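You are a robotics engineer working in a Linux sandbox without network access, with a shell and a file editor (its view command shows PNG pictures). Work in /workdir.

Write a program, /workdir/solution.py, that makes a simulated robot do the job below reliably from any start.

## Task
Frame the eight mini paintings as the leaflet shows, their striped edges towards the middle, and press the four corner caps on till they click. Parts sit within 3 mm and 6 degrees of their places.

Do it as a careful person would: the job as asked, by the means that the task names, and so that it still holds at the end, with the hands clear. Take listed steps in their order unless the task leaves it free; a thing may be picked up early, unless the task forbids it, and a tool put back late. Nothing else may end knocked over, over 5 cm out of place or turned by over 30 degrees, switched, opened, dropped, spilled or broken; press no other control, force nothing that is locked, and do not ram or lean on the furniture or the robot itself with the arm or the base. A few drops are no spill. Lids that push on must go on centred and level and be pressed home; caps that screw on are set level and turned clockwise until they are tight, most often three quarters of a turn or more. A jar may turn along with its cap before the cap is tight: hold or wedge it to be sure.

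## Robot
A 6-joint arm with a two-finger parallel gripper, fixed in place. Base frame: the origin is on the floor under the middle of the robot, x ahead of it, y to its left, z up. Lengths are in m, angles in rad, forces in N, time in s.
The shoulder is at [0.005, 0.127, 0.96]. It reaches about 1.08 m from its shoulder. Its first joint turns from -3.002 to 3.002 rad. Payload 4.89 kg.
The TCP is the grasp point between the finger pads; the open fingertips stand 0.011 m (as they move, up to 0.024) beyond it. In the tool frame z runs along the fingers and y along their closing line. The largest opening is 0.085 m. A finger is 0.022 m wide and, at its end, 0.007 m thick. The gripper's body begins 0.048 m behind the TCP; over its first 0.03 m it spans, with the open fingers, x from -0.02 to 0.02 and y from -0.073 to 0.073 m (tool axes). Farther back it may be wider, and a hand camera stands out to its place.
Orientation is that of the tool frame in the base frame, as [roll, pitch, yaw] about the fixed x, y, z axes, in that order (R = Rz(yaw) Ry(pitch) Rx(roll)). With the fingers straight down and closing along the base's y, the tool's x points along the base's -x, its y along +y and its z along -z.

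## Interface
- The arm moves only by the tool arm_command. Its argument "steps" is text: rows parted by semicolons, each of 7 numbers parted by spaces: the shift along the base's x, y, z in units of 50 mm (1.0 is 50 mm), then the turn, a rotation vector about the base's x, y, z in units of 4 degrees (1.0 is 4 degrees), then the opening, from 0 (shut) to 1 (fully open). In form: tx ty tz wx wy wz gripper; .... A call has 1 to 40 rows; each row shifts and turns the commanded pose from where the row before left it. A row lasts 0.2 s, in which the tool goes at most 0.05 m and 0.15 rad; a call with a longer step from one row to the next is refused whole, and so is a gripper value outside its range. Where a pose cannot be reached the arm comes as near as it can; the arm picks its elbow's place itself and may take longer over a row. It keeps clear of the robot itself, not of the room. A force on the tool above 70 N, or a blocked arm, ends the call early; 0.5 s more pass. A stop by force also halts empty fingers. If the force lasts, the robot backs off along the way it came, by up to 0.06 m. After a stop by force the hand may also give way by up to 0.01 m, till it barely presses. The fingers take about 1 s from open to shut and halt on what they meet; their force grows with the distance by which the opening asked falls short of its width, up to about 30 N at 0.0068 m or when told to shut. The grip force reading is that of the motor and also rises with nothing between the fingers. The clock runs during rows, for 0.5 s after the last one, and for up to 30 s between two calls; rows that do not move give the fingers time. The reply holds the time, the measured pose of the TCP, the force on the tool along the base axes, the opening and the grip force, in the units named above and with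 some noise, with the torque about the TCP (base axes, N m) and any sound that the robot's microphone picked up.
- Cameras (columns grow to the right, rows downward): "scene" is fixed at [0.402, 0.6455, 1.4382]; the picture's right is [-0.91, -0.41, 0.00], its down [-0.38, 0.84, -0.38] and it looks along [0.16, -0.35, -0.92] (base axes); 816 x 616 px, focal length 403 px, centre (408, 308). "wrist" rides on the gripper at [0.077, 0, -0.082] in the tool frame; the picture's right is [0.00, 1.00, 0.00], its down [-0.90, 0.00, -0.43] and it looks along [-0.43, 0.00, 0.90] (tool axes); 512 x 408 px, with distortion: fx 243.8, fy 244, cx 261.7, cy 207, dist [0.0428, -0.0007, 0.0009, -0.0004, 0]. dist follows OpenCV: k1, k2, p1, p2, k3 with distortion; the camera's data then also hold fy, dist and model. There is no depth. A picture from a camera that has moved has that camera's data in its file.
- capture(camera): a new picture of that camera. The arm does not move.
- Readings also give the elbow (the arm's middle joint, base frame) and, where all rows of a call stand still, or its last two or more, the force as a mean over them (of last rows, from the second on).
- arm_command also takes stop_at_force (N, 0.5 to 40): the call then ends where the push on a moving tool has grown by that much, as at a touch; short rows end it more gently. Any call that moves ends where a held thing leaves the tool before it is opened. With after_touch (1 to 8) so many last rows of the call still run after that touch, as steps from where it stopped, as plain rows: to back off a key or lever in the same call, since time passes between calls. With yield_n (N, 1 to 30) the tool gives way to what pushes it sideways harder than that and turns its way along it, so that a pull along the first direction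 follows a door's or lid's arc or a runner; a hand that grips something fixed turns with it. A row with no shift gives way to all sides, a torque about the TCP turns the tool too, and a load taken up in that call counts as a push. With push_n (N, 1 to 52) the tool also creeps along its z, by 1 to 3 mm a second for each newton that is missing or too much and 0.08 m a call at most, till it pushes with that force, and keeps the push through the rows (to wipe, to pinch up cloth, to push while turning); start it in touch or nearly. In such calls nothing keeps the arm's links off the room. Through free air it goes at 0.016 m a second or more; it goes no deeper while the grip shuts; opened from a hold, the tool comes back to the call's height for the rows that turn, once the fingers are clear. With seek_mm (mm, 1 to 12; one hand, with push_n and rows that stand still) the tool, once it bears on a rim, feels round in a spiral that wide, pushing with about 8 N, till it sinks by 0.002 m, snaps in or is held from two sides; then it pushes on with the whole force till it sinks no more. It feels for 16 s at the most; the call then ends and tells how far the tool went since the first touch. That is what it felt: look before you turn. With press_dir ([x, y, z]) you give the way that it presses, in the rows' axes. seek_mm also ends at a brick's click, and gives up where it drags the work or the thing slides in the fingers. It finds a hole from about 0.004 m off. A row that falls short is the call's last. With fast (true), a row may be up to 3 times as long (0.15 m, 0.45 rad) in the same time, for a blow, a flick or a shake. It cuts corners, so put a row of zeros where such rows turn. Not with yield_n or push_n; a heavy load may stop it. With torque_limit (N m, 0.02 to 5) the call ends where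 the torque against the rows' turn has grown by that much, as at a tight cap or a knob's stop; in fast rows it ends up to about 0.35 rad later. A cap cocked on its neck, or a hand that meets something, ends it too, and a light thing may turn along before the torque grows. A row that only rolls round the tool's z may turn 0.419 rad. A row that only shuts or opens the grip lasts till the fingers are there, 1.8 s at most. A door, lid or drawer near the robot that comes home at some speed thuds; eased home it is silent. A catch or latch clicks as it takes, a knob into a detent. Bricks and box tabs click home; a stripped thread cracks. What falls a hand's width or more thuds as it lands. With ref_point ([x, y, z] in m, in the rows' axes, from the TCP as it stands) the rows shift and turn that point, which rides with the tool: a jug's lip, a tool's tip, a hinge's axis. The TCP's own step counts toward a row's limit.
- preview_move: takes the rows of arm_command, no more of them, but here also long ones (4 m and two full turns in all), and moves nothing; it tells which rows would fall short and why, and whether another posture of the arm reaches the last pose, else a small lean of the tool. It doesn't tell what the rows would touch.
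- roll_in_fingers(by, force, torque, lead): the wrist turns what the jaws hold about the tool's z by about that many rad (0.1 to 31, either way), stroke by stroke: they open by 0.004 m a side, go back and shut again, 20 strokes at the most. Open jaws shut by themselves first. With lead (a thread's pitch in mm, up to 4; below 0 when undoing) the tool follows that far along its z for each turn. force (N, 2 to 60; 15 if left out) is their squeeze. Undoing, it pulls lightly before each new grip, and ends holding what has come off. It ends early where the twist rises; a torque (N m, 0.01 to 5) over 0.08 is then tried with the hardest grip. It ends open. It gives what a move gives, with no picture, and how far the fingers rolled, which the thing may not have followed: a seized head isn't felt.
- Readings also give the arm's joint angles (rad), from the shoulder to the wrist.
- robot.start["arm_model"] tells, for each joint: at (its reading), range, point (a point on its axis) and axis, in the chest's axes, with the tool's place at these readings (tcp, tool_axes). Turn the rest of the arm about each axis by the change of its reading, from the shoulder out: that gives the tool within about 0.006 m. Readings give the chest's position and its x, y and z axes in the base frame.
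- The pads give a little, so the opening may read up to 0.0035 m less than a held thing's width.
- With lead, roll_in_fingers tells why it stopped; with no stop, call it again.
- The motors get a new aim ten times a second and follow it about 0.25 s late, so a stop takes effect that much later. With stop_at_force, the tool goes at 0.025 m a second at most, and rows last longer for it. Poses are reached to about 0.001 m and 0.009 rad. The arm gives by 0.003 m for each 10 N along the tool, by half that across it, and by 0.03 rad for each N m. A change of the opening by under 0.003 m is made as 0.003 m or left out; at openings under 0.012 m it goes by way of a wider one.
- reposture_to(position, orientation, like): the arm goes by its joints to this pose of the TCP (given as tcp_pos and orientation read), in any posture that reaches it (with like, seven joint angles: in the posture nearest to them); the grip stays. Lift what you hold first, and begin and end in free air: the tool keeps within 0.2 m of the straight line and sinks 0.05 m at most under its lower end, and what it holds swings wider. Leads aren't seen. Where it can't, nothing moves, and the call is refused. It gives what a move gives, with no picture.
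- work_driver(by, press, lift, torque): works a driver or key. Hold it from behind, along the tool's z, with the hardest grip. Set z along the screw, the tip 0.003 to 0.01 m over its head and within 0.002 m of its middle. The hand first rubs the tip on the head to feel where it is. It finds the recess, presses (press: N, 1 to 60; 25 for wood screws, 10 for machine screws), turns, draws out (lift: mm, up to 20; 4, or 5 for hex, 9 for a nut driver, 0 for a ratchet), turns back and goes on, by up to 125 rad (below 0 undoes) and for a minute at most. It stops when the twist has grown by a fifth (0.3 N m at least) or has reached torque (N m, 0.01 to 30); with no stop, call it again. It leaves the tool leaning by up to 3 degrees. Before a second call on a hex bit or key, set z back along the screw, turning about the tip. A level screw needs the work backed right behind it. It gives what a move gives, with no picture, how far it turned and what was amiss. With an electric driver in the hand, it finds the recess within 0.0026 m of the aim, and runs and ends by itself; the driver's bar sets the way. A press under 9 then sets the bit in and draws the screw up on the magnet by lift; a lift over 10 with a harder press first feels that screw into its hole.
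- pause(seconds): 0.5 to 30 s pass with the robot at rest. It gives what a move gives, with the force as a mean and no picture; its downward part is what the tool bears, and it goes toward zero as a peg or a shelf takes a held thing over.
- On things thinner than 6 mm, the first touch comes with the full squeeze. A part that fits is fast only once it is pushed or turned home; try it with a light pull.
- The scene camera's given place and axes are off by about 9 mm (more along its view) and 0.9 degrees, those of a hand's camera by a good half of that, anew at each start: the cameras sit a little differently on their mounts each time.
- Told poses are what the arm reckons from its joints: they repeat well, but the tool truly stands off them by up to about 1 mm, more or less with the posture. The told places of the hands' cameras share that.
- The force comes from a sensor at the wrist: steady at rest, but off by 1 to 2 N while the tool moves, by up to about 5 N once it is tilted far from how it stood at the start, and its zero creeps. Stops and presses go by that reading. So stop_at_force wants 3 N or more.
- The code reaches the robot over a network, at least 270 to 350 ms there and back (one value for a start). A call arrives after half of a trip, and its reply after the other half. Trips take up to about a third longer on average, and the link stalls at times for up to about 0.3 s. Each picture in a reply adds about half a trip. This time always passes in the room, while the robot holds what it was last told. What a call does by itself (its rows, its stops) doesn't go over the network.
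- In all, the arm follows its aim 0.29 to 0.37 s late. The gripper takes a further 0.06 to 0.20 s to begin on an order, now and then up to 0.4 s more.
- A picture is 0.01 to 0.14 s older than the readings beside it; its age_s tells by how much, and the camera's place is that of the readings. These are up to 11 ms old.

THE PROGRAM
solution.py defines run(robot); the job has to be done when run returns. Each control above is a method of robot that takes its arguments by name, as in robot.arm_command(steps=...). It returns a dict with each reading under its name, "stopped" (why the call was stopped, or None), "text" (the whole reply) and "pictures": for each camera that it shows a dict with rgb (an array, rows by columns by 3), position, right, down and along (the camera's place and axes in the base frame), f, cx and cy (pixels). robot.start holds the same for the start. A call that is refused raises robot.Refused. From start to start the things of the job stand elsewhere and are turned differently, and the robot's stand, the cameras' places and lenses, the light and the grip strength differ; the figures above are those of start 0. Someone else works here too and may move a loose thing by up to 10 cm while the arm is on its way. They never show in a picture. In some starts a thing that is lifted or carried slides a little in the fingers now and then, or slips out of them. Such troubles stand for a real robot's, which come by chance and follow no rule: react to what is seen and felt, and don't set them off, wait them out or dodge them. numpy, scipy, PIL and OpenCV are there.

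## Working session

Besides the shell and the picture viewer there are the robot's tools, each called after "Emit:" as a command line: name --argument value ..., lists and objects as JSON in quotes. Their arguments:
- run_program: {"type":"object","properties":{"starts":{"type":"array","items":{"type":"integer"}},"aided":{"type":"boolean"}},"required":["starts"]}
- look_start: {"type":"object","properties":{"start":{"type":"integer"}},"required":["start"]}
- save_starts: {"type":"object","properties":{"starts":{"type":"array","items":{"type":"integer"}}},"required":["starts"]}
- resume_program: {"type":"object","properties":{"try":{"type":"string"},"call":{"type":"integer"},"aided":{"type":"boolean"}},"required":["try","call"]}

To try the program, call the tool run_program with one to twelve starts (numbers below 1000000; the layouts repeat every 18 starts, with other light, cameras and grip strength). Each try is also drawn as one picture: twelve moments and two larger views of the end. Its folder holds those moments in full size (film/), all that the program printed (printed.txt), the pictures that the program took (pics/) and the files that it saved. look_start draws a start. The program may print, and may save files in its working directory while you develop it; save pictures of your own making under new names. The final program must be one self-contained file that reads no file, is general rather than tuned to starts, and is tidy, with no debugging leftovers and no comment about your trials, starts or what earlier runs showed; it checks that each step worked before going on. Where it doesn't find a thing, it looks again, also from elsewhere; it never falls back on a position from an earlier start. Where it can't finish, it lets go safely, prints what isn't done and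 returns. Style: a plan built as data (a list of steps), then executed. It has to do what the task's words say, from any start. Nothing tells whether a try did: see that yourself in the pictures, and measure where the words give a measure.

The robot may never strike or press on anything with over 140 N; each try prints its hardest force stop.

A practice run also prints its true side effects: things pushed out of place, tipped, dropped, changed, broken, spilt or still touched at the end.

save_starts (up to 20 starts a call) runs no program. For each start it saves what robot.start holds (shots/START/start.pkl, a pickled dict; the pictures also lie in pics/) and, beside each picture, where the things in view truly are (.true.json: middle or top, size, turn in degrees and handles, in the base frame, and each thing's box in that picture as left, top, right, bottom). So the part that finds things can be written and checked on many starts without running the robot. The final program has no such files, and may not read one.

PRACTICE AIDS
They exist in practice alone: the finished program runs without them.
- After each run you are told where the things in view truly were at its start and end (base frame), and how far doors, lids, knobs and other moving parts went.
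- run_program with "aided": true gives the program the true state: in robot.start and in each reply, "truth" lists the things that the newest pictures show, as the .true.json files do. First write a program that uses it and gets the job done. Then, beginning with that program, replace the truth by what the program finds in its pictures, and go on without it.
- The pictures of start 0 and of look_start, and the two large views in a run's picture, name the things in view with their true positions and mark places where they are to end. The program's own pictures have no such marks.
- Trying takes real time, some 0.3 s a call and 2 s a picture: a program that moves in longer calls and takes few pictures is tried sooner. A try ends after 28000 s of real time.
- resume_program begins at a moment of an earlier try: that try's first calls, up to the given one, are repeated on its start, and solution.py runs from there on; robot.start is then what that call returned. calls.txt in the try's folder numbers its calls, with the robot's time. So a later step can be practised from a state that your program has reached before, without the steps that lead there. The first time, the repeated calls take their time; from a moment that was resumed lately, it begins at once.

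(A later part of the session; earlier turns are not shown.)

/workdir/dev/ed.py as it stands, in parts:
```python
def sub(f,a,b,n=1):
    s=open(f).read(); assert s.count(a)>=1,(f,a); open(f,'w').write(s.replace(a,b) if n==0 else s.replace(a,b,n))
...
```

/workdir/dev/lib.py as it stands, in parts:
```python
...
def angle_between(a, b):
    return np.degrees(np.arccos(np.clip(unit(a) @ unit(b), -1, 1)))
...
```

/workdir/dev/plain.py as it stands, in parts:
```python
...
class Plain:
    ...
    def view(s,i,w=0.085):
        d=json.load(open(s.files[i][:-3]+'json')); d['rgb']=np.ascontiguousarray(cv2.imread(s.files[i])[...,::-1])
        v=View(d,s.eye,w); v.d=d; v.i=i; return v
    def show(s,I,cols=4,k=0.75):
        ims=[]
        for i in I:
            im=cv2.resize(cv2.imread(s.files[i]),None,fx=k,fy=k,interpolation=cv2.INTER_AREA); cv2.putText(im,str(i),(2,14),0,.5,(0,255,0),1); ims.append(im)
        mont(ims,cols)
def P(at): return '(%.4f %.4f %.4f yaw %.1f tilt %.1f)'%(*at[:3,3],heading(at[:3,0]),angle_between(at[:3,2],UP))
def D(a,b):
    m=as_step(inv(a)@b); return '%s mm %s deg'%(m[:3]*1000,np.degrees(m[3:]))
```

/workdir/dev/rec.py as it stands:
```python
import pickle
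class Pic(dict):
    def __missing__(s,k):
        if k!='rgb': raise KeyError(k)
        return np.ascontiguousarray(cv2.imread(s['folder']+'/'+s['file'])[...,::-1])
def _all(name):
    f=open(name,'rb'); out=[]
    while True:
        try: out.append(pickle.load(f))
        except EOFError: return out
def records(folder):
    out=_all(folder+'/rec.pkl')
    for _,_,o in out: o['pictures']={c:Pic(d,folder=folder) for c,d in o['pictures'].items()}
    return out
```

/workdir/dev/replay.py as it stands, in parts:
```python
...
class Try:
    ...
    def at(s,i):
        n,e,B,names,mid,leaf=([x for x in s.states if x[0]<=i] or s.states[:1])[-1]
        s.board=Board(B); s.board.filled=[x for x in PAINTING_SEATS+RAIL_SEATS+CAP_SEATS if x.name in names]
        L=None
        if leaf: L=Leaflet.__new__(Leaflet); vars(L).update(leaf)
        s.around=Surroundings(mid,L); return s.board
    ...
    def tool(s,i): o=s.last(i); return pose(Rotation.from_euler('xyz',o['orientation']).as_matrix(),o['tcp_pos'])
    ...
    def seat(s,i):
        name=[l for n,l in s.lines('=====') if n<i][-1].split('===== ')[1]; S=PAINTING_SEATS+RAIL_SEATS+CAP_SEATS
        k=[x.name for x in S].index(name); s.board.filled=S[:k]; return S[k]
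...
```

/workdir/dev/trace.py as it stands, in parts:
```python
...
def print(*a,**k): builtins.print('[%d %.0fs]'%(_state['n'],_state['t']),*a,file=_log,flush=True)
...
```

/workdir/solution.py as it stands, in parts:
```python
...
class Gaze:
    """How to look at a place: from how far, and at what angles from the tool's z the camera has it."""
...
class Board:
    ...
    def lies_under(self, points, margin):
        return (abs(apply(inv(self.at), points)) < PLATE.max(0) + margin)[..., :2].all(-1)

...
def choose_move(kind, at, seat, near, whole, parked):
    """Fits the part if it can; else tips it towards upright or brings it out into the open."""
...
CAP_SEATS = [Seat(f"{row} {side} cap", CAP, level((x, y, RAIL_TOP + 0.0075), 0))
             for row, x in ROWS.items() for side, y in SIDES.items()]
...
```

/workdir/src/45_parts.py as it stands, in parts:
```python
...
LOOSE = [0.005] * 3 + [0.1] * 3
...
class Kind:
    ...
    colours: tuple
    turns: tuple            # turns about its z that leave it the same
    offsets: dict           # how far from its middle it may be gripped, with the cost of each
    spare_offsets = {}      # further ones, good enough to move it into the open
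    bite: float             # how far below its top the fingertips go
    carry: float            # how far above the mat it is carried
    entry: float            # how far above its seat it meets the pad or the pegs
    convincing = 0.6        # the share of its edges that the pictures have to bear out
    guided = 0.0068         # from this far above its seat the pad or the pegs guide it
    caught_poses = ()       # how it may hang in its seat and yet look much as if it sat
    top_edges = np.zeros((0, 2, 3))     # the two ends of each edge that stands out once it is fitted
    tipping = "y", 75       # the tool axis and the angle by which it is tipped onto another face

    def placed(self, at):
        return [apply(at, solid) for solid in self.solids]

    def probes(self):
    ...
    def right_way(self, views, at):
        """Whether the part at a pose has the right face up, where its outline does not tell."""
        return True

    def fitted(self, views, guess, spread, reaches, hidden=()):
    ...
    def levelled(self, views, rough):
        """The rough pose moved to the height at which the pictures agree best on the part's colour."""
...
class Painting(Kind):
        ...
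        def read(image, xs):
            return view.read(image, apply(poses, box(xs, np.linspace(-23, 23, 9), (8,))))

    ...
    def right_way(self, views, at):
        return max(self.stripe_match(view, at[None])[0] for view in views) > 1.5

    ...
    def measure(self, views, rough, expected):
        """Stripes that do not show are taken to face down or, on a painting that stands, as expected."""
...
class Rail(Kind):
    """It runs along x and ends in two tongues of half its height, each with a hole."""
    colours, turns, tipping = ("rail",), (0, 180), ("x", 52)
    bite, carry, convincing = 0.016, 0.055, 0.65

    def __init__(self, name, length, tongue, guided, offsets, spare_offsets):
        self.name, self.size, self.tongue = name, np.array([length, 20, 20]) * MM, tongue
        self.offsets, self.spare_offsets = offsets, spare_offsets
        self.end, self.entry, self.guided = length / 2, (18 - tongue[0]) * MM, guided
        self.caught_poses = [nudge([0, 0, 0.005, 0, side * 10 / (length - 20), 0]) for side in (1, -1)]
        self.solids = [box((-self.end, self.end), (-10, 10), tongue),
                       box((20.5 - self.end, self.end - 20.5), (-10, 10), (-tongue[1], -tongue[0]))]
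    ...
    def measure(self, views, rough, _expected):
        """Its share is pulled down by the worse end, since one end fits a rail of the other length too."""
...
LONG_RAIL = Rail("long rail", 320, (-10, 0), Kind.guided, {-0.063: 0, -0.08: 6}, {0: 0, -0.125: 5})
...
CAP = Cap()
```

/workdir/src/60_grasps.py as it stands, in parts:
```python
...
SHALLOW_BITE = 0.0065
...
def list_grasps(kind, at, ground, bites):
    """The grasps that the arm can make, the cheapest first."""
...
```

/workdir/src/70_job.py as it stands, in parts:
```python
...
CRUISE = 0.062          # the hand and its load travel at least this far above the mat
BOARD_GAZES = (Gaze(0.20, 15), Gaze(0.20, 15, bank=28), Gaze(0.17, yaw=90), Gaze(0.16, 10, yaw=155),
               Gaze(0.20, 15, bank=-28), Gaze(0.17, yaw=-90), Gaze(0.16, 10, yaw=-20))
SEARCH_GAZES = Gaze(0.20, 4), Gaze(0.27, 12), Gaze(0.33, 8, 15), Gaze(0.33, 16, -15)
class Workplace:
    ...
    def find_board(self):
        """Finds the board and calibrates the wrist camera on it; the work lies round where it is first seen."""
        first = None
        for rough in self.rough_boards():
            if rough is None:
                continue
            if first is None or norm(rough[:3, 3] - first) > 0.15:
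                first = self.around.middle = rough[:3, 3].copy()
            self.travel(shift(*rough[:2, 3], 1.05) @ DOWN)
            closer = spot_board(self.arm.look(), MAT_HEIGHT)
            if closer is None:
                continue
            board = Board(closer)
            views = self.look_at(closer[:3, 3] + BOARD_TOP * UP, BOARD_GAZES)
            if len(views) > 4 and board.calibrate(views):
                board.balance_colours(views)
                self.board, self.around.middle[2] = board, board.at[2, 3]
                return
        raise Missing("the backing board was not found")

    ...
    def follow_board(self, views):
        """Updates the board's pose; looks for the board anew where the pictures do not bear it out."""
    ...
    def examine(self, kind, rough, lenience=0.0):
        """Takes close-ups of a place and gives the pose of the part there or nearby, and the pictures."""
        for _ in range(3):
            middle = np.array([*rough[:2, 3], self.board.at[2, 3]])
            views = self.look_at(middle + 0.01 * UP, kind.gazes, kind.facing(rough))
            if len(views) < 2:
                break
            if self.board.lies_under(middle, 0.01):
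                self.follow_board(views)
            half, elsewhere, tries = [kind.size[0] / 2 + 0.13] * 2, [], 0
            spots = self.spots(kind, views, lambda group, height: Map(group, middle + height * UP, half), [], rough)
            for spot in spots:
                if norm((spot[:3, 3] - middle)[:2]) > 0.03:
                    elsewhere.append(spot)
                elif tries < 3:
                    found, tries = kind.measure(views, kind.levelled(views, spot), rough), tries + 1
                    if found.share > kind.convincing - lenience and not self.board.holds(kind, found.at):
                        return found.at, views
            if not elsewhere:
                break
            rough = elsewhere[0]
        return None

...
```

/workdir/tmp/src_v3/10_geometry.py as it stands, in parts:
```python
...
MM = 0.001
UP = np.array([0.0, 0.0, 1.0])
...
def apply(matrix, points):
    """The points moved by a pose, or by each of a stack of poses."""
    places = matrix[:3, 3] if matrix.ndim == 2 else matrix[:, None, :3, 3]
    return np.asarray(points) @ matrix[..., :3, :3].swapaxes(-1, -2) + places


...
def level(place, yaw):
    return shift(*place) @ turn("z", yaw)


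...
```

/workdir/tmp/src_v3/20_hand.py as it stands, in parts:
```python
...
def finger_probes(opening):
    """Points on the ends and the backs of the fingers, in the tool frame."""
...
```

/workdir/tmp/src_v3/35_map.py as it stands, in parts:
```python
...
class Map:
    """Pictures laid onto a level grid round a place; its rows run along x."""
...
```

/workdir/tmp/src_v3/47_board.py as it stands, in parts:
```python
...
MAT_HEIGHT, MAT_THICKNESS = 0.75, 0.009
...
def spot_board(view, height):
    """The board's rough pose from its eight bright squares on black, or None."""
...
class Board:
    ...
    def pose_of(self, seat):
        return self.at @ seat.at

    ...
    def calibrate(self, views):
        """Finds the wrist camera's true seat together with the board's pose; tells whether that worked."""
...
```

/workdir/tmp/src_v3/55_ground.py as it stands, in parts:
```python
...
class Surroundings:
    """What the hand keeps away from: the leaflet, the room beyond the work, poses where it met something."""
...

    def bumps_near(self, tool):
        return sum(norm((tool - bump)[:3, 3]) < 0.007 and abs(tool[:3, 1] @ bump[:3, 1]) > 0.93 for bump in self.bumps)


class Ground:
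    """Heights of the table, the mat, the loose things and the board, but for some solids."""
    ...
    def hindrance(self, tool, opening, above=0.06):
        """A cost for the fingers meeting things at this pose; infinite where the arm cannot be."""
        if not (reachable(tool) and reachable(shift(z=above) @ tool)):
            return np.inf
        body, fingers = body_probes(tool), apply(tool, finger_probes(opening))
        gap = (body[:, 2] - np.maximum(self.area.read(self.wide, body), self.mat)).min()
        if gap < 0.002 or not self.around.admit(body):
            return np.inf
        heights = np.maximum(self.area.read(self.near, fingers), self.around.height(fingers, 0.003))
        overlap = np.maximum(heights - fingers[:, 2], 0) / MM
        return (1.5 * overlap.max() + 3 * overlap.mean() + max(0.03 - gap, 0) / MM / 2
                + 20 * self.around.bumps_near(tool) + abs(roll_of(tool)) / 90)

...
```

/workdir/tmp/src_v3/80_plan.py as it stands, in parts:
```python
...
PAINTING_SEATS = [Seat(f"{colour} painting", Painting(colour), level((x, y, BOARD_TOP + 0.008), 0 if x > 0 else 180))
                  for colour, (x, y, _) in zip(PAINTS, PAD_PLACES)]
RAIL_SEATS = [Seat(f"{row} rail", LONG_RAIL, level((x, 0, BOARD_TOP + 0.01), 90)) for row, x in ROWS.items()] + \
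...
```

View /workdir/tmp/a.png

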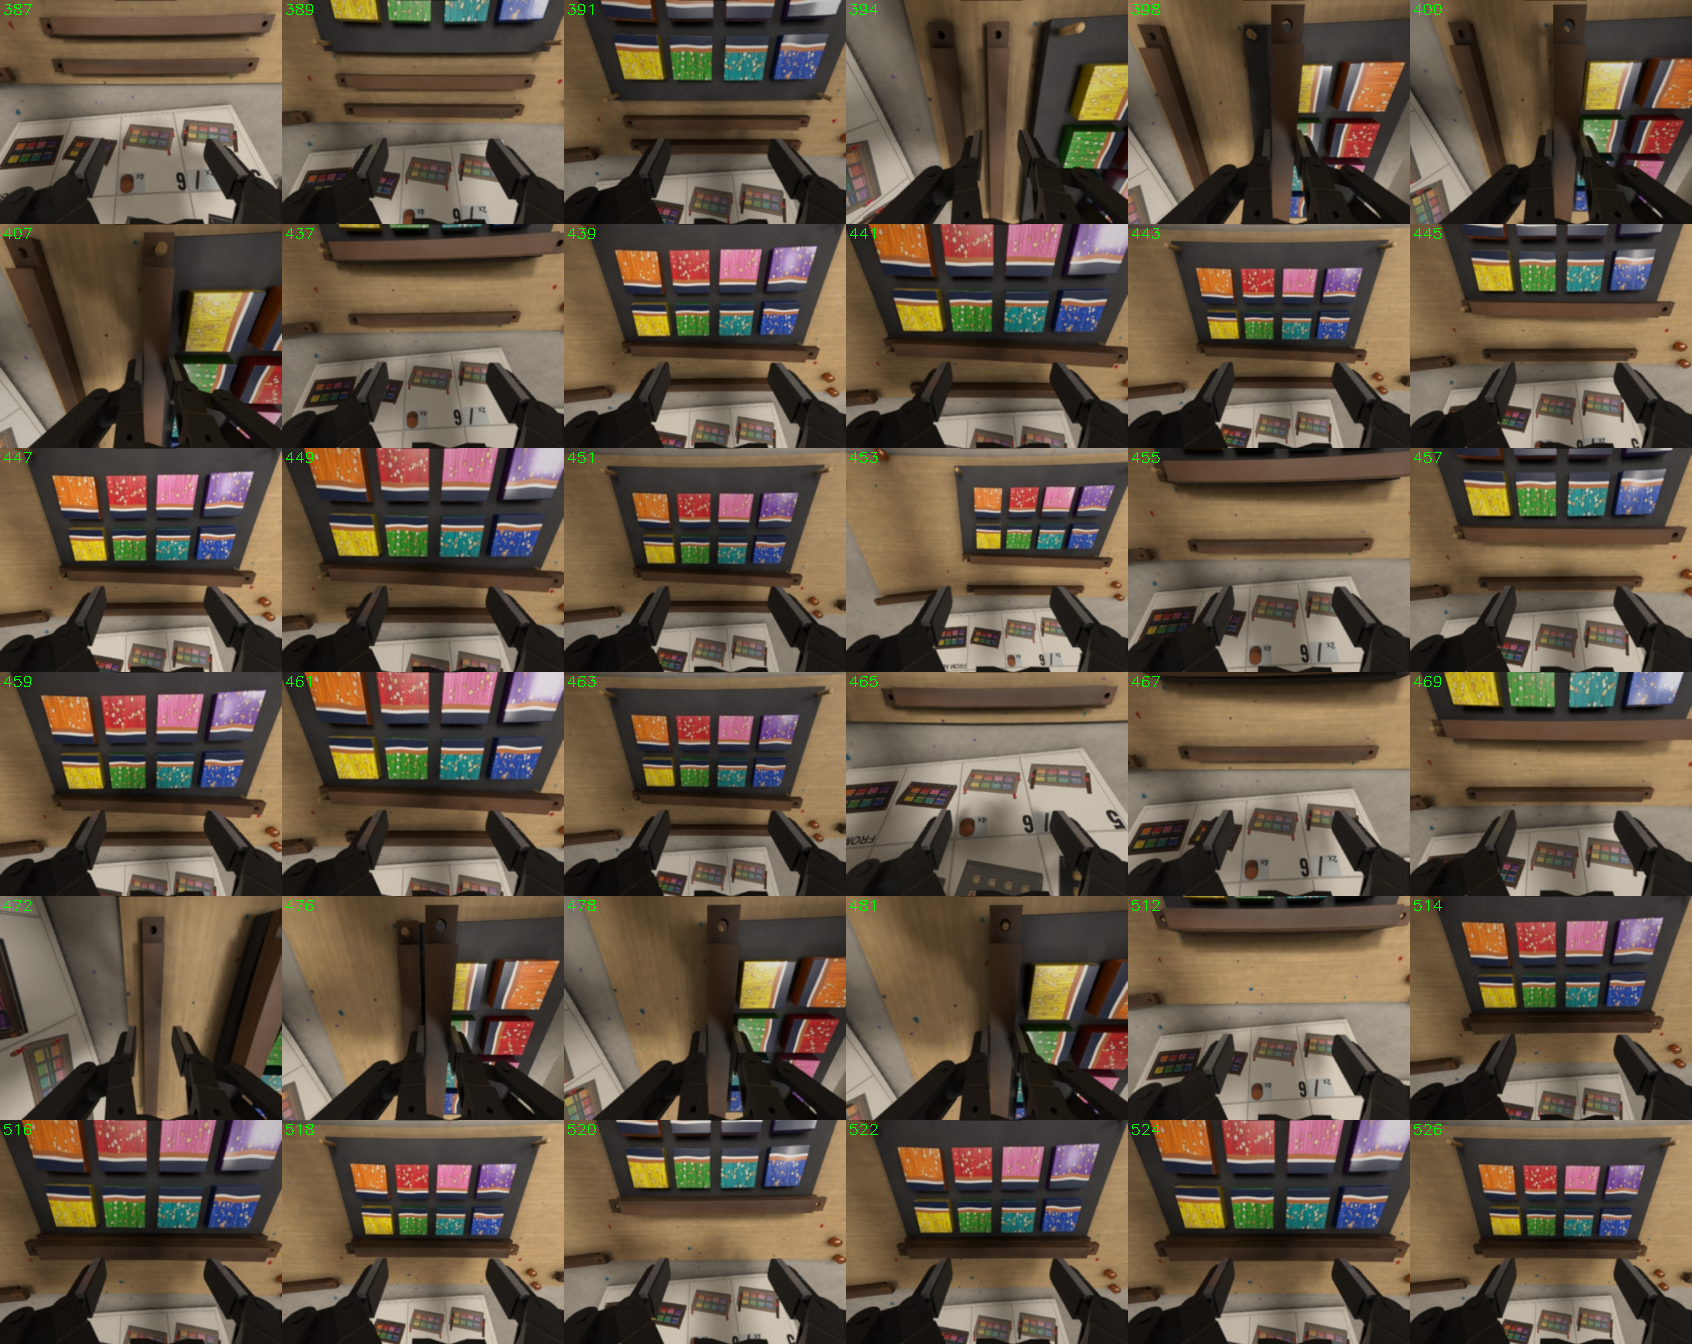

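```bash
cd /workdir && cat > tmp/t.py <<'E'
exec(open('/workdir/dev/lib.py').read()); exec(open('/workdir/dev/plain.py').read()); exec(open('/workdir/dev/replay.py').read())
T=Plain('038_start76'); B=T.board
_search=search; K=[1.0]
def search(e,at,im,reach,least): return _search(e,at,im,reach,least*K[0])
for extra,k in (([],1),([26,30,36,40],1),([26,30,36,40],.5)):
    K[0]=k
    T.eye.fix,T.eye.zoom=np.eye(4),1.0; B.filled=[]; B.at=spot_board(T.view(4),MAT_HEIGHT)
    B.calibrate([T.view(i) for i in list(range(6,20,2))+extra]); print('-----',P(B.at),k)
    for n,I in ((7,(267,269)),(7,(283,287)),(7,(300,302)),(8,(330,332)),(8,(357,359))):
        B.filled=PAINTING_SEATS[:n]; V=[T.view(i) for i in I]; f=B.fitted(V,B.at,(),(8,5,3,2,2)); B.at=f.at; seat=B.filled[-1]; at=B.pose_of(seat)
        g=seat.kind.fitted(V,at,LOOSE,(4,3,2,2)); print(I,P(f.at),'%.2f'%f.share,D(at,g.at),'%.2f'%g.share,seat.kind.right_way(V,g.at))
    for I in ((387,389,391),(455,457,459),(465,467,469),(528,530,532),(530,532,534)):
        V=[T.view(i) for i in I]; f=B.fitted(V,B.at,(),(8,5,3,2,2))
        if f.share>.6: B.at=f.at
        print(I,'board',P(f.at),'%.2f'%f.share)
        kind=LONG_RAIL; middle=B.pose_of(RAIL_SEATS[0])[:3,3]*[1,1,0]+B.at[2,3]*UP
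        for h in (0.01,0.028,0.044):
            for spot in kind.spot(Map(V,middle+h*UP,[.29]*2),[])[:2]:
                m=kind.measure(V,kind.levelled(V,spot),None); print('   ',h,P(spot),P(m.at),'%.2f'%m.share)
            if I[0] in (387,465): break
E
python3 tmp/t.py
```

```text
calibrated True
----- (0.5828 0.2079 0.7480 yaw -0.6 tilt 0.0) 1
(267, 269) (0.5798 0.2118 0.7480 yaw -0.2 tilt 0.0) 0.99 [ 0. -0.  0.] mm [0. 0. 0.] deg 0.00 False
(283, 287) (0.5824 0.2072 0.7480 yaw -0.3 tilt 0.0) 0.71 [ 0.92  0.75 -1.34] mm [ 0.51  1.52 -0.25] deg 0.67 True
(300, 302) (0.5823 0.2076 0.7480 yaw -0.4 tilt 0.0) 0.69 [ 1.18  0.4  -1.41] mm [ 0.94 -0.22 -0.31] deg 0.63 True
(330, 332) (0.5836 0.2078 0.7480 yaw -0.4 tilt 0.0) 0.79 [ 1.08 -1.94  2.57] mm [-2.01  0.46 -0.49] deg 0.63 True
(357, 359) (0.5835 0.2081 0.7480 yaw -0.5 tilt 0.0) 0.88 [ 0.36 -0.99  2.51] mm [-1.97  0.51 -1.47] deg 0.63 True
(387, 389, 391) board (0.5832 0.2105 0.7480 yaw -0.7 tilt 0.0) 0.90
    0.01 (0.7212 0.2095 0.7580 yaw -90.0 tilt 0.0) (0.7204 0.2098 0.7583 yaw -90.6 tilt 0.0) 0.72
    0.01 (0.7752 0.2095 0.7580 yaw -90.0 tilt 0.0) (0.7724 0.2092 0.7587 yaw -90.6 tilt 0.0) 0.79
(455, 457, 459) board (0.5834 0.2092 0.7480 yaw -0.7 tilt 0.0) 0.60
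    0.01 (0.7752 0.2095 0.7580 yaw -90.0 tilt 0.0) (0.7729 0.2091 0.7580 yaw -90.7 tilt 0.0) 0.86
    0.01 (0.6712 0.1995 0.7580 yaw 87.0 tilt 0.0) (0.6677 0.2089 0.7881 yaw 89.3 tilt 4.9) 0.61
    0.028 (0.7672 0.1995 0.7760 yaw -90.0 tilt 0.0) (0.7729 0.2091 0.7580 yaw -90.7 tilt 0.0) 0.85
    0.028 (0.6712 0.2235 0.7760 yaw -90.0 tilt 0.0) (0.6677 0.2089 0.7881 yaw -90.7 tilt 4.9) 0.61
    0.044 (0.6672 0.2175 0.7920 yaw 87.0 tilt 0.0) (0.6677 0.2089 0.7881 yaw 89.3 tilt 4.9) 0.61
    0.044 (0.7592 0.1935 0.7920 yaw -90.0 tilt 0.0) (0.7727 0.2082 0.7582 yaw -90.5 tilt 1.4) 0.85
(465, 467, 469) board (0.5842 0.2115 0.7480 yaw -1.0 tilt 0.0) 0.43
    0.01 (0.7732 0.2095 0.7580 yaw -90.0 tilt 0.0) (0.7725 0.2099 0.7584 yaw -90.6 tilt 0.0) 0.75
    0.01 (0.6692 0.2255 0.7580 yaw -90.0 tilt 0.0) (0.6684 0.2236 0.7753 yaw -90.9 tilt 95.1) 0.75
(528, 530, 532) board (0.5839 0.2094 0.7480 yaw -0.8 tilt 0.0) 0.48
    0.01 (0.6712 0.2435 0.7580 yaw 87.0 tilt 0.0) (0.6684 0.2099 0.7949 yaw 89.0 tilt 2.8) 0.54
    0.028 (0.6692 0.1975 0.7760 yaw -90.0 tilt 0.0) (0.6681 0.2090 0.7956 yaw -90.9 tilt 0.5) 0.54
    0.044 (0.6692 0.2095 0.7920 yaw -90.0 tilt 0.0) (0.6682 0.2093 0.7956 yaw -90.9 tilt 0.0) 0.53
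(530, 532, 534) board (0.5841 0.2094 0.7480 yaw -0.8 tilt 0.0) 0.54
    0.01 (0.6812 0.2475 0.7580 yaw -90.0 tilt 0.0) (0.6664 0.2386 0.8006 yaw -90.9 tilt 146.0) 0.53
    0.028 (0.6792 0.2255 0.7760 yaw -87.0 tilt 0.0) (0.6736 0.2187 0.7843 yaw -91.7 tilt 99.0) 0.40
    0.044 (0.6712 0.2095 0.7920 yaw -90.0 tilt 0.0) (0.6679 0.2078 0.7959 yaw -90.8 tilt 0.4) 0.62
----- (0.5831 0.2080 0.7486 yaw 0.6 tilt 0.0) 1
(267, 269) (0.5844 0.2082 0.7486 yaw 1.0 tilt 0.0) 1.03 [0. 0. 0.] mm [ 0.  0. -0.] deg 0.00 False
(283, 287) (0.5829 0.2084 0.7486 yaw 0.7 tilt 0.0) 0.84 [ 0.29  0.86 -0.21] mm [ 0.08  1.24 -0.04] deg 0.92 True
(300, 302) (0.5827 0.2085 0.7486 yaw 0.6 tilt 0.0) 0.93 [ 0.43  0.45 -0.5 ] mm [0.36 1.44 0.09] deg 0.91 True
(330, 332) (0.5828 0.2086 0.7486 yaw 0.6 tilt 0.0) 1.08 [ 0.45 -0.5   0.3 ] mm [-0.02  1.38 -0.21] deg 0.89 True
(357, 359) (0.5828 0.2087 0.7486 yaw 0.6 tilt 0.0) 1.09 [0.1  0.17 0.29] mm [ 0.1   1.33 -1.39] deg 0.90 True
(387, 389, 391) board (0.5830 0.2087 0.7486 yaw 0.6 tilt 0.0) 0.94
    0.01 (0.7210 0.2095 0.7586 yaw -90.0 tilt 0.0) (0.7202 0.2092 0.7583 yaw -89.4 tilt 0.0) 0.84
    0.01 (0.7750 0.2095 0.7586 yaw -90.0 tilt 0.0) (0.7723 0.2098 0.7584 yaw -89.4 tilt 0.0) 0.89
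(455, 457, 459) board (0.5835 0.2087 0.7486 yaw 0.6 tilt 0.0) 0.73
    0.01 (0.7755 0.2096 0.7586 yaw -90.0 tilt 0.0) (0.7727 0.2101 0.7581 yaw -89.4 tilt 0.0) 0.92
    0.01 (0.6715 0.1996 0.7586 yaw -90.0 tilt 0.0) (0.6676 0.2087 0.7892 yaw -89.5 tilt 4.7) 0.71
    0.028 (0.7655 0.1996 0.7766 yaw -90.0 tilt 0.0) (0.7727 0.2101 0.7581 yaw -89.4 tilt 0.0) 0.92
    0.028 (0.6715 0.2276 0.7766 yaw -90.0 tilt 0.0) (0.6676 0.2087 0.7892 yaw -89.5 tilt 4.7) 0.71
    0.044 (0.6675 0.2176 0.7926 yaw -90.0 tilt 0.0) (0.6676 0.2087 0.7892 yaw -89.5 tilt 4.6) 0.71
    0.044 (0.7595 0.1956 0.7926 yaw -90.0 tilt 0.0) (0.7726 0.2100 0.7582 yaw -89.4 tilt 1.4) 0.92
(465, 467, 469) board (0.5856 0.2093 0.7486 yaw -0.2 tilt 0.0) 0.44
    0.01 (0.7735 0.2096 0.7586 yaw -90.0 tilt 0.0) (0.7723 0.2097 0.7585 yaw -89.4 tilt 0.0) 0.89
    0.01 (0.6675 0.2256 0.7586 yaw -90.0 tilt 0.0) (0.6686 0.2296 0.7865 yaw -89.7 tilt 82.6) 0.77
(528, 530, 532) board (0.5839 0.2087 0.7486 yaw 0.4 tilt 0.0) 0.57
    0.01 (0.6695 0.2456 0.7586 yaw 87.0 tilt 0.0) (0.6681 0.2095 0.7963 yaw 90.3 tilt 0.2) 0.66
    0.028 (0.6695 0.2276 0.7766 yaw -90.0 tilt 0.0) (0.6680 0.2095 0.7963 yaw -89.6 tilt 0.4) 0.66
    0.044 (0.6675 0.2096 0.7926 yaw -90.0 tilt 0.0) (0.6680 0.2095 0.7963 yaw -89.7 tilt 0.0) 0.66
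(530, 532, 534) board (0.5840 0.2088 0.7486 yaw 0.4 tilt 0.0) 0.61
    0.01 (0.6800 0.2494 0.7586 yaw -90.0 tilt 0.0) (0.6659 0.2302 0.8007 yaw -89.5 tilt 145.9) 0.49
    0.028 (0.6780 0.2274 0.7766 yaw -87.0 tilt 0.0) (0.6691 0.2098 0.7944 yaw -87.0 tilt 99.5) 0.42
    0.044 (0.6700 0.2094 0.7926 yaw -87.0 tilt 0.0) (0.6665 0.2092 0.7981 yaw -90.1 tilt 0.7) 0.45
----- (0.5831 0.2080 0.7486 yaw 0.6 tilt 0.0) 0.5
(267, 269) (0.5841 0.2083 0.7486 yaw 0.8 tilt 0.0) 1.00 [0. 0. 0.] mm [ 0.  0. -0.] deg 0.00 False
(283, 287) (0.5829 0.2084 0.7486 yaw 0.7 tilt 0.0) 0.83 [ 0.3   0.85 -0.23] mm [ 0.12  1.21 -0.04] deg 0.92 True
(300, 302) (0.5827 0.2085 0.7486 yaw 0.6 tilt 0.0) 0.90 [ 0.42  0.47 -0.53] mm [0.35 1.44 0.08] deg 0.91 True
(330, 332) (0.5828 0.2086 0.7486 yaw 0.6 tilt 0.0) 1.02 [ 0.45 -0.52  0.29] mm [-0.05  1.35 -0.19] deg 0.89 True
(357, 359) (0.5828 0.2087 0.7486 yaw 0.6 tilt 0.0) 1.03 [0.09 0.2  0.26] mm [ 0.13  1.38 -1.42] deg 0.90 True
(387, 389, 391) board (0.5830 0.2087 0.7486 yaw 0.5 tilt 0.0) 0.94
    0.01 (0.7210 0.2095 0.7586 yaw -90.0 tilt 0.0) (0.7202 0.2092 0.7583 yaw -89.4 tilt 0.0) 0.85
    0.01 (0.7750 0.2095 0.7586 yaw -90.0 tilt 0.0) (0.7723 0.2098 0.7584 yaw -89.4 tilt 0.0) 0.89
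(455, 457, 459) board (0.5835 0.2087 0.7486 yaw 0.6 tilt 0.0) 0.74
    0.01 (0.7755 0.2096 0.7586 yaw -90.0 tilt 0.0) (0.7727 0.2101 0.7581 yaw -89.4 tilt 0.0) 0.92
    0.01 (0.6715 0.1996 0.7586 yaw -90.0 tilt 0.0) (0.6676 0.2087 0.7892 yaw -89.5 tilt 4.7) 0.80
    0.028 (0.7655 0.1996 0.7766 yaw -90.0 tilt 0.0) (0.7727 0.2101 0.7581 yaw -89.4 tilt 0.0) 0.92
    0.028 (0.6715 0.2276 0.7766 yaw -90.0 tilt 0.0) (0.6676 0.2087 0.7892 yaw -89.5 tilt 4.7) 0.79
    0.044 (0.6675 0.2176 0.7926 yaw -90.0 tilt 0.0) (0.6676 0.2087 0.7892 yaw -89.5 tilt 4.7) 0.80
    0.044 (0.7595 0.1956 0.7926 yaw -90.0 tilt 0.0) (0.7726 0.2100 0.7582 yaw -89.4 tilt 1.4) 0.92
(465, 467, 469) board (0.5855 0.2093 0.7486 yaw -0.2 tilt 0.0) 0.44
    0.01 (0.7735 0.2096 0.7586 yaw -90.0 tilt 0.0) (0.7723 0.2097 0.7584 yaw -89.4 tilt 0.0) 0.90
    0.01 (0.6675 0.2256 0.7586 yaw -90.0 tilt 0.0) (0.6686 0.2292 0.7863 yaw -89.7 tilt 82.5) 0.79
(528, 530, 532) board (0.5839 0.2088 0.7486 yaw 0.4 tilt 0.0) 0.59
    0.01 (0.6695 0.2436 0.7586 yaw 87.0 tilt 0.0) (0.6681 0.2096 0.7962 yaw 90.3 tilt 0.4) 0.70
    0.028 (0.6695 0.2276 0.7766 yaw -90.0 tilt 0.0) (0.6681 0.2096 0.7963 yaw -89.7 tilt 0.2) 0.70
    0.044 (0.6675 0.2096 0.7926 yaw -90.0 tilt 0.0) (0.6680 0.2095 0.7963 yaw -89.7 tilt 0.3) 0.70
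(530, 532, 534) board (0.5840 0.2088 0.7486 yaw 0.4 tilt 0.0) 0.65
    0.01 (0.6800 0.2495 0.7586 yaw -90.0 tilt 0.0) (0.6728 0.2178 0.7858 yaw -90.5 tilt 99.5) 0.53
    0.028 (0.6780 0.2275 0.7766 yaw -87.0 tilt 0.0) (0.6655 0.2058 0.8002 yaw -87.4 tilt 25.3) 0.50
    0.044 (0.6700 0.2095 0.7926 yaw -87.0 tilt 0.0) (0.6654 0.2054 0.8003 yaw -87.2 tilt 26.1) 0.50
```

```bash
cd /workdir && sed -n 385,520p runs/038_start81/calls.txt | sed 's/ s arm_command/a/; s/ s capture/C/' | tr '\n' ';'; echo; grep -n -A14 "===== far left cap" runs/026_start63/log.txt | cut -c1-220; cat runs/027_start6[34]/printed.txt 2>/dev/null
```

```text
385 813.3C;386 817.4a;387 817.7C;388 820.3a;389 820.7C;390 823.4a;391 823.7C;392 826.3a;393 826.6C;394 829.0a;395 829.4C;396 831.8a;397 832.1C;398 834.7a;399 835.0C;400 837.6a;401 838.0C;402 840.6a;403 841.0C;404 843.5a;405 843.9C;406 850.4a;407 850.8C;408 853.2a;409 853.5C;410 855.7a;411 856.1C;412 861.8a;413 863.2a;414 863.6C;415 867.3a;416 870.1a;417 870.5C;418 872.8a;419 873.2C;420 875.4a;421 875.7C;422 884.2a;423 885.6a;424 885.9C;425 889.8a;426 896.0a;427 896.4C;428 898.8a;429 899.1C;430 901.3a;431 901.7C;432 907.5a;433 908.9a;434 909.2C;435 913.1a;436 915.9a;437 916.3C;438 918.7a;439 919.0C;440 921.2a;441 921.5C;442 927.0a;443 928.4a;444 928.8C;445 932.4a;446 935.2a;447 935.6C;448 938.0a;449 938.3C;450 940.5a;451 940.9C;452 949.2a;453 950.6a;454 950.9C;455 954.7a;456 960.9a;457 961.2C;458 963.6a;459 964.0C;460 966.2a;461 966.5C;462 974.5a;463 976.0a;464 976.3C;465 980.1a;466 986.3a;467 986.6C;468 989.0a;469 989.4C;470 991.5a;471 991.9C;472 996.9a;473 998.3a;474 998.7C;475 1002.4a;476 1005.2a;477 1005.6C;478 1007.9a;479 1008.3C;480 1010.5a;481 1010.8C;482 1019.3a;483 1020.7a;484 1021.0C;485 1024.8a;486 1031.0a;487 1031.4C;488 1033.8a;489 1034.1C;490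 1036.3a;491 1036.7C;492 1042.8a;493 1044.3a;494 1044.6C;495 1048.4a;496 1050.4a;497 1053.0a;498 1054.8a;499 1057.6a;500 1059.8a;501 1061.6a;502 1063.6a;503 1065.6a;504 1065.9C;505 1068.3a;506 1068.7C;507 1070.8a;508 1071.2C;509 1076.2a;510 1077.6a;511 1078.0C;512 1081.6a;513 1083.6a;514 1089.8a;515 1091.8a;516 1094.5a;517 1096.7a;518 1098.5a;519 1100.5a;520 1104.7a;
260:[558 1162s] ===== far left cap
261-[558 1162s]  examine corner cap (0.5690 0.5610 0.7590 yaw 0.0 tilt 0.0)
262-[564 1174s]   measure corner cap (0.5675 0.5639 0.7487 yaw 60.0 tilt 90.0) share 0.80 
263-[564 1174s]   move final False cost 6.7/16.2 lean 0 tcp [ 0.   0.  20.2] slack 16 roll 9/-6 tooltilt 0/0 goal (0.6350 0.5450 0.7575 yaw -95.0 tilt 90.0) cpu 1.4
264-[568 1186s]     {'stop_at_force': 6} [0.5675, 0.5639, 0.772] F [-0.3, -0.8, 1.3] T [0.12, -0.05, -0.01] w 0.0328 stopped in row 12: the force on the tool c  
265-[568 1186s] Trying the far left cap again: the fingers met something above it.
266-[568 1186s]  examine corner cap (0.5675 0.5639 0.7487 yaw 60.0 tilt 90.0)
267-[574 1195s]   measure corner cap (0.5675 0.5640 0.7486 yaw 30.0 tilt 90.0) share 0.77 
268-[574 1195s]   move final False cost 9.1/20.1 lean 0 tcp [ 0.    0.   20.18] slack 16 roll -80/-66 tooltilt 0/0 goal (0.6250 0.5450 0.7575 yaw 100.0 tilt 90.0) cpu 1.7
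269-[578 1208s]     {'stop_at_force': 6} [0.5674, 0.5642, 0.7722] F [-0.1, -0.7, 0.4] T [0.13, 0.03, -0.03] w 0.0312 stopped in row 12: the force on the tool c  
270-[578 1208s] Trying the far left cap again: the fingers met something above it.
271-[578 1208s]  examine corner cap (0.5675 0.5640 0.7486 yaw 30.0 tilt 90.0)
272-[584 1217s]   measure corner cap (0.5676 0.5639 0.7488 yaw 30.0 tilt 90.0) share 0.77 
273-[584 1217s]   move final False cost 10.7/20.2 lean 10 tcp [-8.2   0.   19.83] slack 16 roll 11/-7 tooltilt 10/10 goal (0.6350 0.5450 0.7575 yaw 36.4 tilt 90.0) cpu 1.3
274-[589 1231s]     {} [0.5611, 0.5602, 0.7712] F [-0.7, -3.4, 5.3] T [0.01, -0.02, -0.04] w 0.0168 None  [-0.71, -3.38, 4.9]
The paintings are framed and all four caps have clicked.
```

```bash
cd /workdir && cat > tmp/t.py <<'E'
exec(open('/workdir/dev/lib.py').read()); exec(open('/workdir/dev/plain.py').read()); exec(open('/workdir/dev/replay.py').read())
T=Plain('038_start81')
T.show([407,409,411,414,424,434,444,454,464,474,484,494,504,506,508,511],4,0.75)
B=T.board; B.filled=PAINTING_SEATS+RAIL_SEATS; around=Surroundings(B.at[:3,3])
for i in (407,417,427,437):
    V=[T.view(k) for k in (i,i+2,i+4)]
    m=CAP.measure(V,level((0.5675,0.564,0.7487),0),None); print(P(m.at),m.share)
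    G=Ground(Map(V,around.middle+(0.08,0,0),(0.32,0.64)),B,around,CAP.placed(m.at))
    for g in list_grasps(CAP,m.at,G,(CAP.bite,SHALLOW_BITE))[:14 if i==407 else 1]:
        h=inv(g.frame)@g.tool; print('  cost %.1f'%g.cost,'lean %.0f'%np.degrees(np.arcsin(-h[2,0])),'tilt %.0f'%angle_between(g.tool[:3,2],-UP),'y',g.tool[:3,1],h[:3,3]*1000,'slack %.0f'%((g.opening-g.width)*1000),'lowest %.4f'%apply(g.tool,finger_probes(g.opening))[:,2].min())
    if i==407:
        xs=np.arange(-30,31,4)*MM; print((G.area.read(G.near,m.at[:3,3]+np.stack(np.meshgrid(xs,xs,[0],indexing='ij'),-1)[:,:,0])*1000-740).round().astype(int))
E
python3 tmp/t.py
```

```text
calibrated True
(0.5680 0.5642 0.7481 yaw 0.0 tilt 90.0) 0.8637324293364478
  cost 7.7 lean 0 tilt 0 y [-0.44  0.9  -0.  ] [ 0.   0.  20.2] slack 13 lowest 0.7449
  cost 8.7 lean 10 tilt 10 y [-0.44  0.9  -0.  ] [-4.2   0.   19.83] slack 4 lowest 0.7425
  cost 9.0 lean 0 tilt 0 y [-0.44  0.9  -0.  ] [-4.   0.  20.2] slack 13 lowest 0.7449
  cost 9.4 lean 0 tilt 0 y [ 0.44 -0.9   0.  ] [ 0.  -0.  20.2] slack 13 lowest 0.7449
  cost 9.8 lean 0 tilt 0 y [-0.9  -0.44 -0.  ] [ 0.    0.   20.18] slack 13 lowest 0.7448
  cost 10.0 lean 0 tilt 0 y [-0.44  0.9  -0.  ] [ 4.   0.  20.2] slack 13 lowest 0.7449
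  cost 10.1 lean 0 tilt 0 y [0.9  0.44 0.  ] [-0.    0.   20.18] slack 13 lowest 0.7448
  cost 10.4 lean -10 tilt 10 y [ 0.44 -0.9   0.  ] [ 4.2  -0.   19.83] slack 4 lowest 0.7425
  cost 10.8 lean 0 tilt 0 y [ 0.44 -0.9   0.  ] [ 4.   0.  20.2] slack 13 lowest 0.7449
  cost 11.6 lean 0 tilt 0 y [-0.9  -0.44 -0.  ] [ 4.    0.   20.18] slack 13 lowest 0.7448
  cost 11.7 lean 10 tilt 10 y [-0.44  0.9  -0.  ] [-8.2   0.   19.83] slack 13 lowest 0.7430
  cost 11.8 lean 0 tilt 0 y [ 0.44 -0.9   0.  ] [-4.   0.  20.2] slack 13 lowest 0.7449
  cost 11.8 lean 10 tilt 10 y [-0.44  0.9  -0.  ] [-0.2   0.   19.83] slack 13 lowest 0.7430
  cost 11.9 lean 0 tilt 0 y [0.9  0.44 0.  ] [-4.   -0.   20.18] slack 13 lowest 0.7448
[[0 0 0 0 0 0 0 0 0 0 0 0 0 0 0 0]
 [0 0 0 0 0 0 0 0 0 0 0 0 0 0 0 0]
 [0 0 0 0 0 0 0 0 0 0 0 0 0 0 0 0]
 [0 0 0 0 0 0 0 0 0 0 0 0 0 0 0 0]
 [0 0 0 0 0 0 0 0 0 0 0 0 0 0 0 0]
 [0 0 0 0 0 0 0 0 0 0 0 0 0 0 0 0]
 [0 0 0 0 0 0 0 0 0 0 0 0 0 0 0 0]
 [0 0 0 0 0 0 0 1 2 0 0 0 0 0 0 0]
 [0 0 0 0 0 0 0 0 3 2 0 0 0 0 0 0]
 [3 3 3 3 3 3 1 0 2 2 3 3 3 3 3 2]
 [8 8 8 8 8 8 6 3 3 5 8 8 8 8 8 8]
 [9 9 9 9 9 9 9 8 8 9 9 9 9 9 9 9]
 [9 9 9 9 9 9 9 9 9 9 9 9 9 9 9 9]
 [9 9 9 9 9 9 9 9 9 9 9 9 9 9 9 9]
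 [9 9 9 9 9 9 9 9 9 9 9 9 9 9 9 9]
 [9 9 9 9 9 9 9 9 9 9 9 9 9 9 9 9]]
(0.5681 0.5643 0.7481 yaw 0.0 tilt 90.0) 0.8386687572165332
  cost 7.7 lean 0 tilt 0 y [-0.45  0.89 -0.  ] [ 0.   0.  20.2] slack 13 lowest 0.7449
(0.5681 0.5643 0.7482 yaw 0.0 tilt 90.0) 0.8290540974911271
  cost 7.6 lean 0 tilt 0 y [-0.43  0.9  -0.  ] [-0.   0.  20.2] slack 13 lowest 0.7449
(0.5682 0.5642 0.7482 yaw 0.0 tilt 90.0) 0.8544599188369101
  cost 7.6 lean 0 tilt 0 y [-0.45  0.89 -0.  ] [ 0.   0.  20.2] slack 13 lowest 0.7450
```

View /workdir/tmp/a.png

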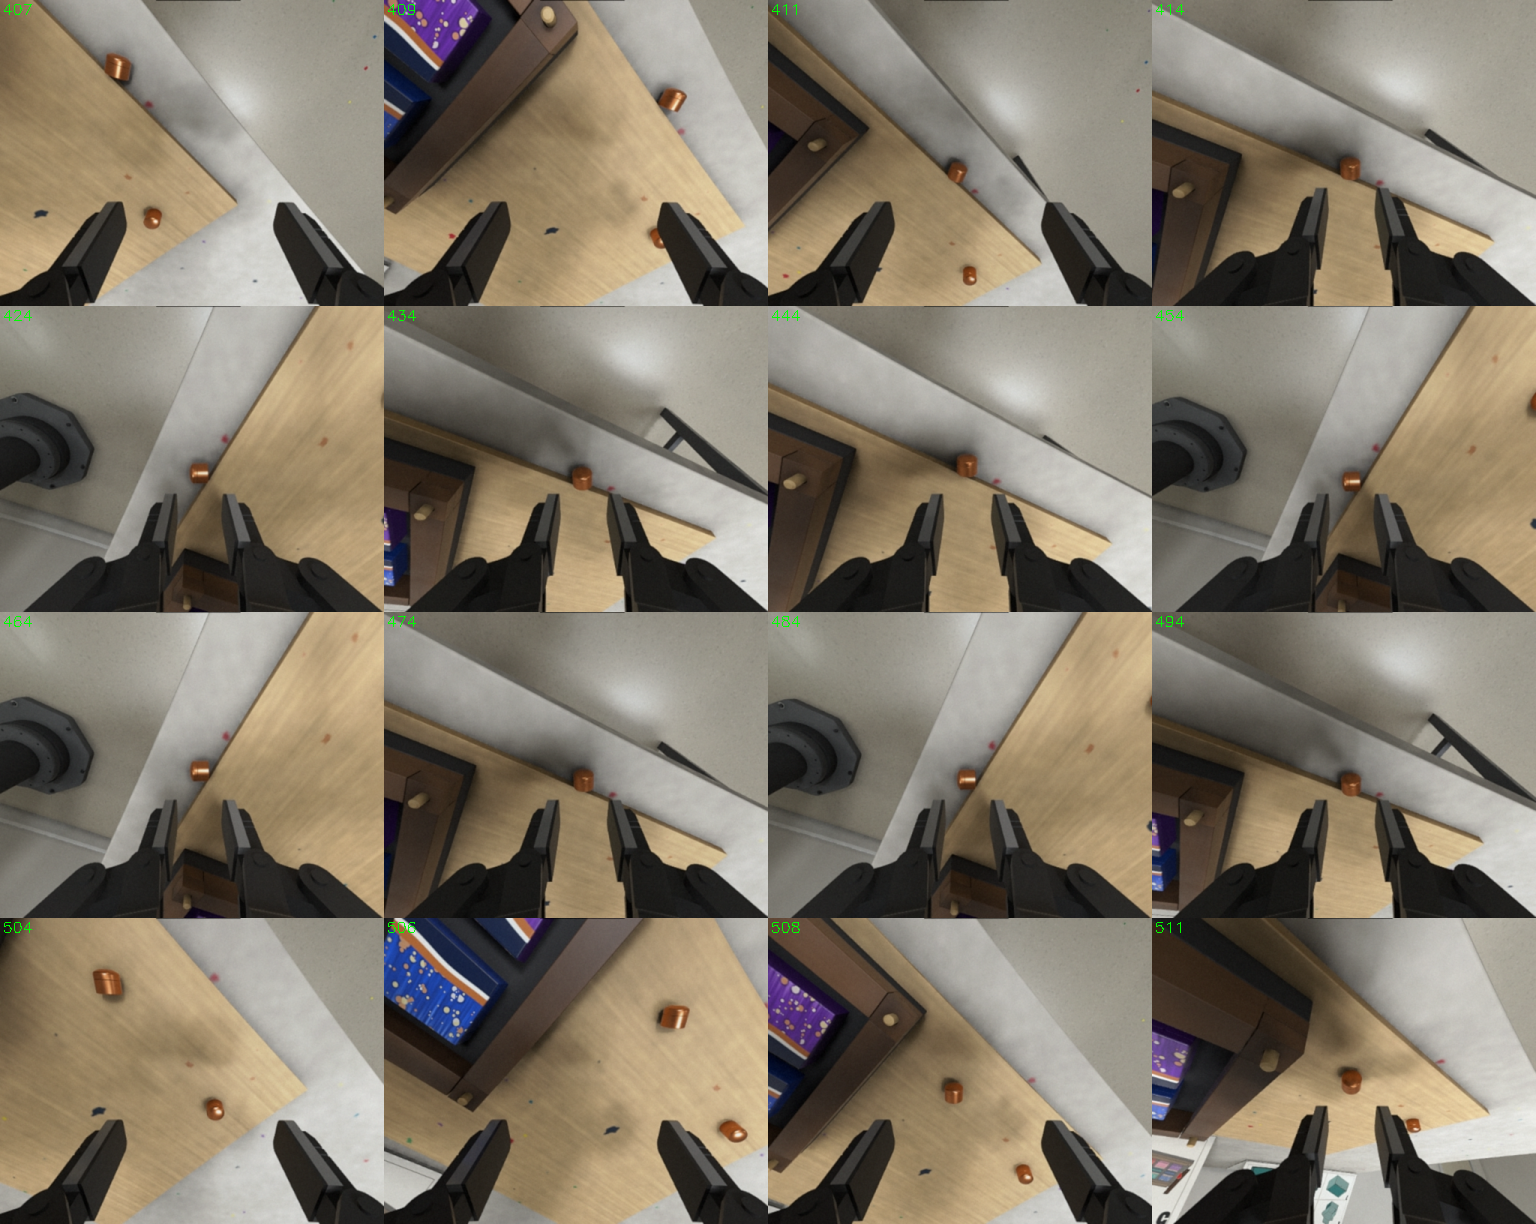

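```bash
cd /workdir && cp -r src tmp/src_v4 && cp solution.py tmp/final_v3.py && cat > tmp/e.py <<'E'
exec(open('/workdir/dev/ed.py').read())
sub('src/70_job.py','''               Gaze(0.20, 15, bank=-28), Gaze(0.17, yaw=-90), Gaze(0.16, 10, yaw=-20))''',
'''               Gaze(0.20, 15, bank=-28), Gaze(0.17, yaw=-90), Gaze(0.16, 10, yaw=-20),
               Gaze(0.34, 2, 30), Gaze(0.34, 24, 30), Gaze(0.34, 24, -30), Gaze(0.34, 2, -30))''')
sub('src/70_job.py','''BOARD_GAZES = (''','''# Turned and banked views tell where the camera sits; those from the sides tell its twist about the tool.
BOARD_GAZES = (''')
sub('src/70_job.py','len(views) > 4 and','len(views) > 8 and')
sub('src/70_job.py','''                self.follow_board(views)
            half, elsewhere''','''                self.follow_board(views)
                least = min(least, kind.convincing - kind.faintness)
            half, elsewhere''')
sub('src/70_job.py','''            if self.board.lies_under(middle, 0.01):
''','''            least = kind.convincing - lenience
            if self.board.lies_under(middle, 0.01):
''')
sub('src/70_job.py','found.share > kind.convincing - lenience and','found.share > least and')
sub('src/45_parts.py','''    guided = 0.0068 ''','''    faintness = 0.0         # and how much less will do on the black board
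    guided = 0.0068 ''')
sub('src/45_parts.py','bite, carry, convincing = 0.016, 0.055, 0.65','bite, carry, convincing, faintness = 0.016, 0.055, 0.65, 0.12')
sub('src/55_ground.py','''        return (1.5 * overlap.max() + 3 * overlap.mean() + max(0.03 - gap, 0) / MM / 2
''','''        return (self.around.wariness(tool) * (1.5 * overlap.max() + 3 * overlap.mean()) + max(0.03 - gap, 0) / MM / 2
''')
sub('src/55_ground.py','''    def bumps_near(self, tool):''','''    def wariness(self, tool):
        """How heavily a lack of room counts; it grows each time the fingers meet something thereabouts."""
        return 1 + 2 * sum(norm((tool - bump)[:3, 3]) < 0.04 for bump in self.bumps)

    def bumps_near(self, tool):''')
E
python3 tmp/e.py; cat > tmp/t.py <<'E'
exec(open('/workdir/dev/lib.py').read()); exec(open('/workdir/dev/plain.py').read()); exec(open('/workdir/dev/replay.py').read())
T=Plain('038_start81')
B=T.board; B.filled=PAINTING_SEATS+RAIL_SEATS; around=Surroundings(B.at[:3,3])
V=[T.view(k) for k in (407,409,411)]; O=[T.view(k) for k in range(387,406,2)]
m=CAP.measure(V,level((0.5675,0.564,0.7487),0),None); print(P(m.at),m.share)
G,W=[Ground(Map(v,around.middle+(0.08,0,0),(0.32,0.64)),B,around,CAP.placed(m.at)) for v in (V,O)]
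for n in range(6):
    g=choose_move(CAP,m.at,B.pose_of(CAP_SEATS[0]),G,W,False).grasp; F=apply(g.tool,finger_probes(g.opening))
    h=inv(g.frame)@g.tool; print('  cost %.1f'%g.cost,'lean %.0f'%np.degrees(np.arcsin(-h[2,0])),'tilt %.0f'%angle_between(g.tool[:3,2],-UP),'y',g.tool[:3,1],h[:3,3]*1000,'slack %.0f'%((g.opening-g.width)*1000),'lowest %.4f'%F[:,2].min(),'true overlap %.1f'%(1000*(np.where(F[:,0]>0.5755,0.749,0.74)-F[:,2]).max()), 'cap in tool',apply(inv(g.tool),m.at[:3,3])*1000)
    around.bumps.append(g.tool)
E
python3 tmp/t.py
```

```text
calibrated True
(0.5680 0.5642 0.7481 yaw 0.0 tilt 90.0) 0.8637324293364478
  cost 7.7 lean 0 tilt 0 y [-0.44  0.9  -0.  ] [ 0.   0.  20.2] slack 13 lowest 0.7449 true overlap 4.1 cap in tool [ 0.   0.  20.2]
  cost 18.3 lean 10 tilt 10 y [-0.44  0.9  -0.  ] [-8.2   0.   19.83] slack 13 lowest 0.7430 true overlap 2.2 cap in tool [-4.63  0.   20.96]
  cost 21.9 lean 0 tilt 12 y [-0.88 -0.43 -0.21] [-0.    0.53 21.69] slack 13 lowest 0.7418 true overlap -0.3 cap in tool [ 0.   -0.53 21.69]
  cost 25.9 lean 0 tilt 12 y [-0.88 -0.43 -0.21] [ 8.    0.53 21.69] slack 13 lowest 0.7418 true overlap -0.3 cap in tool [ 8.   -0.53 21.69]
  cost 25.9 lean 0 tilt 12 y [-0.88 -0.43 -0.21] [-8.    0.53 21.69] slack 13 lowest 0.7418 true overlap -0.3 cap in tool [-8.   -0.53 21.69]
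  cost 32.4 lean 20 tilt 20 y [-0.44  0.9  -0.  ] [-16.28   0.    20.2 ] slack 13 lowest 0.7426 true overlap -1.1 cap in tool [-8.39  0.   24.55]
```

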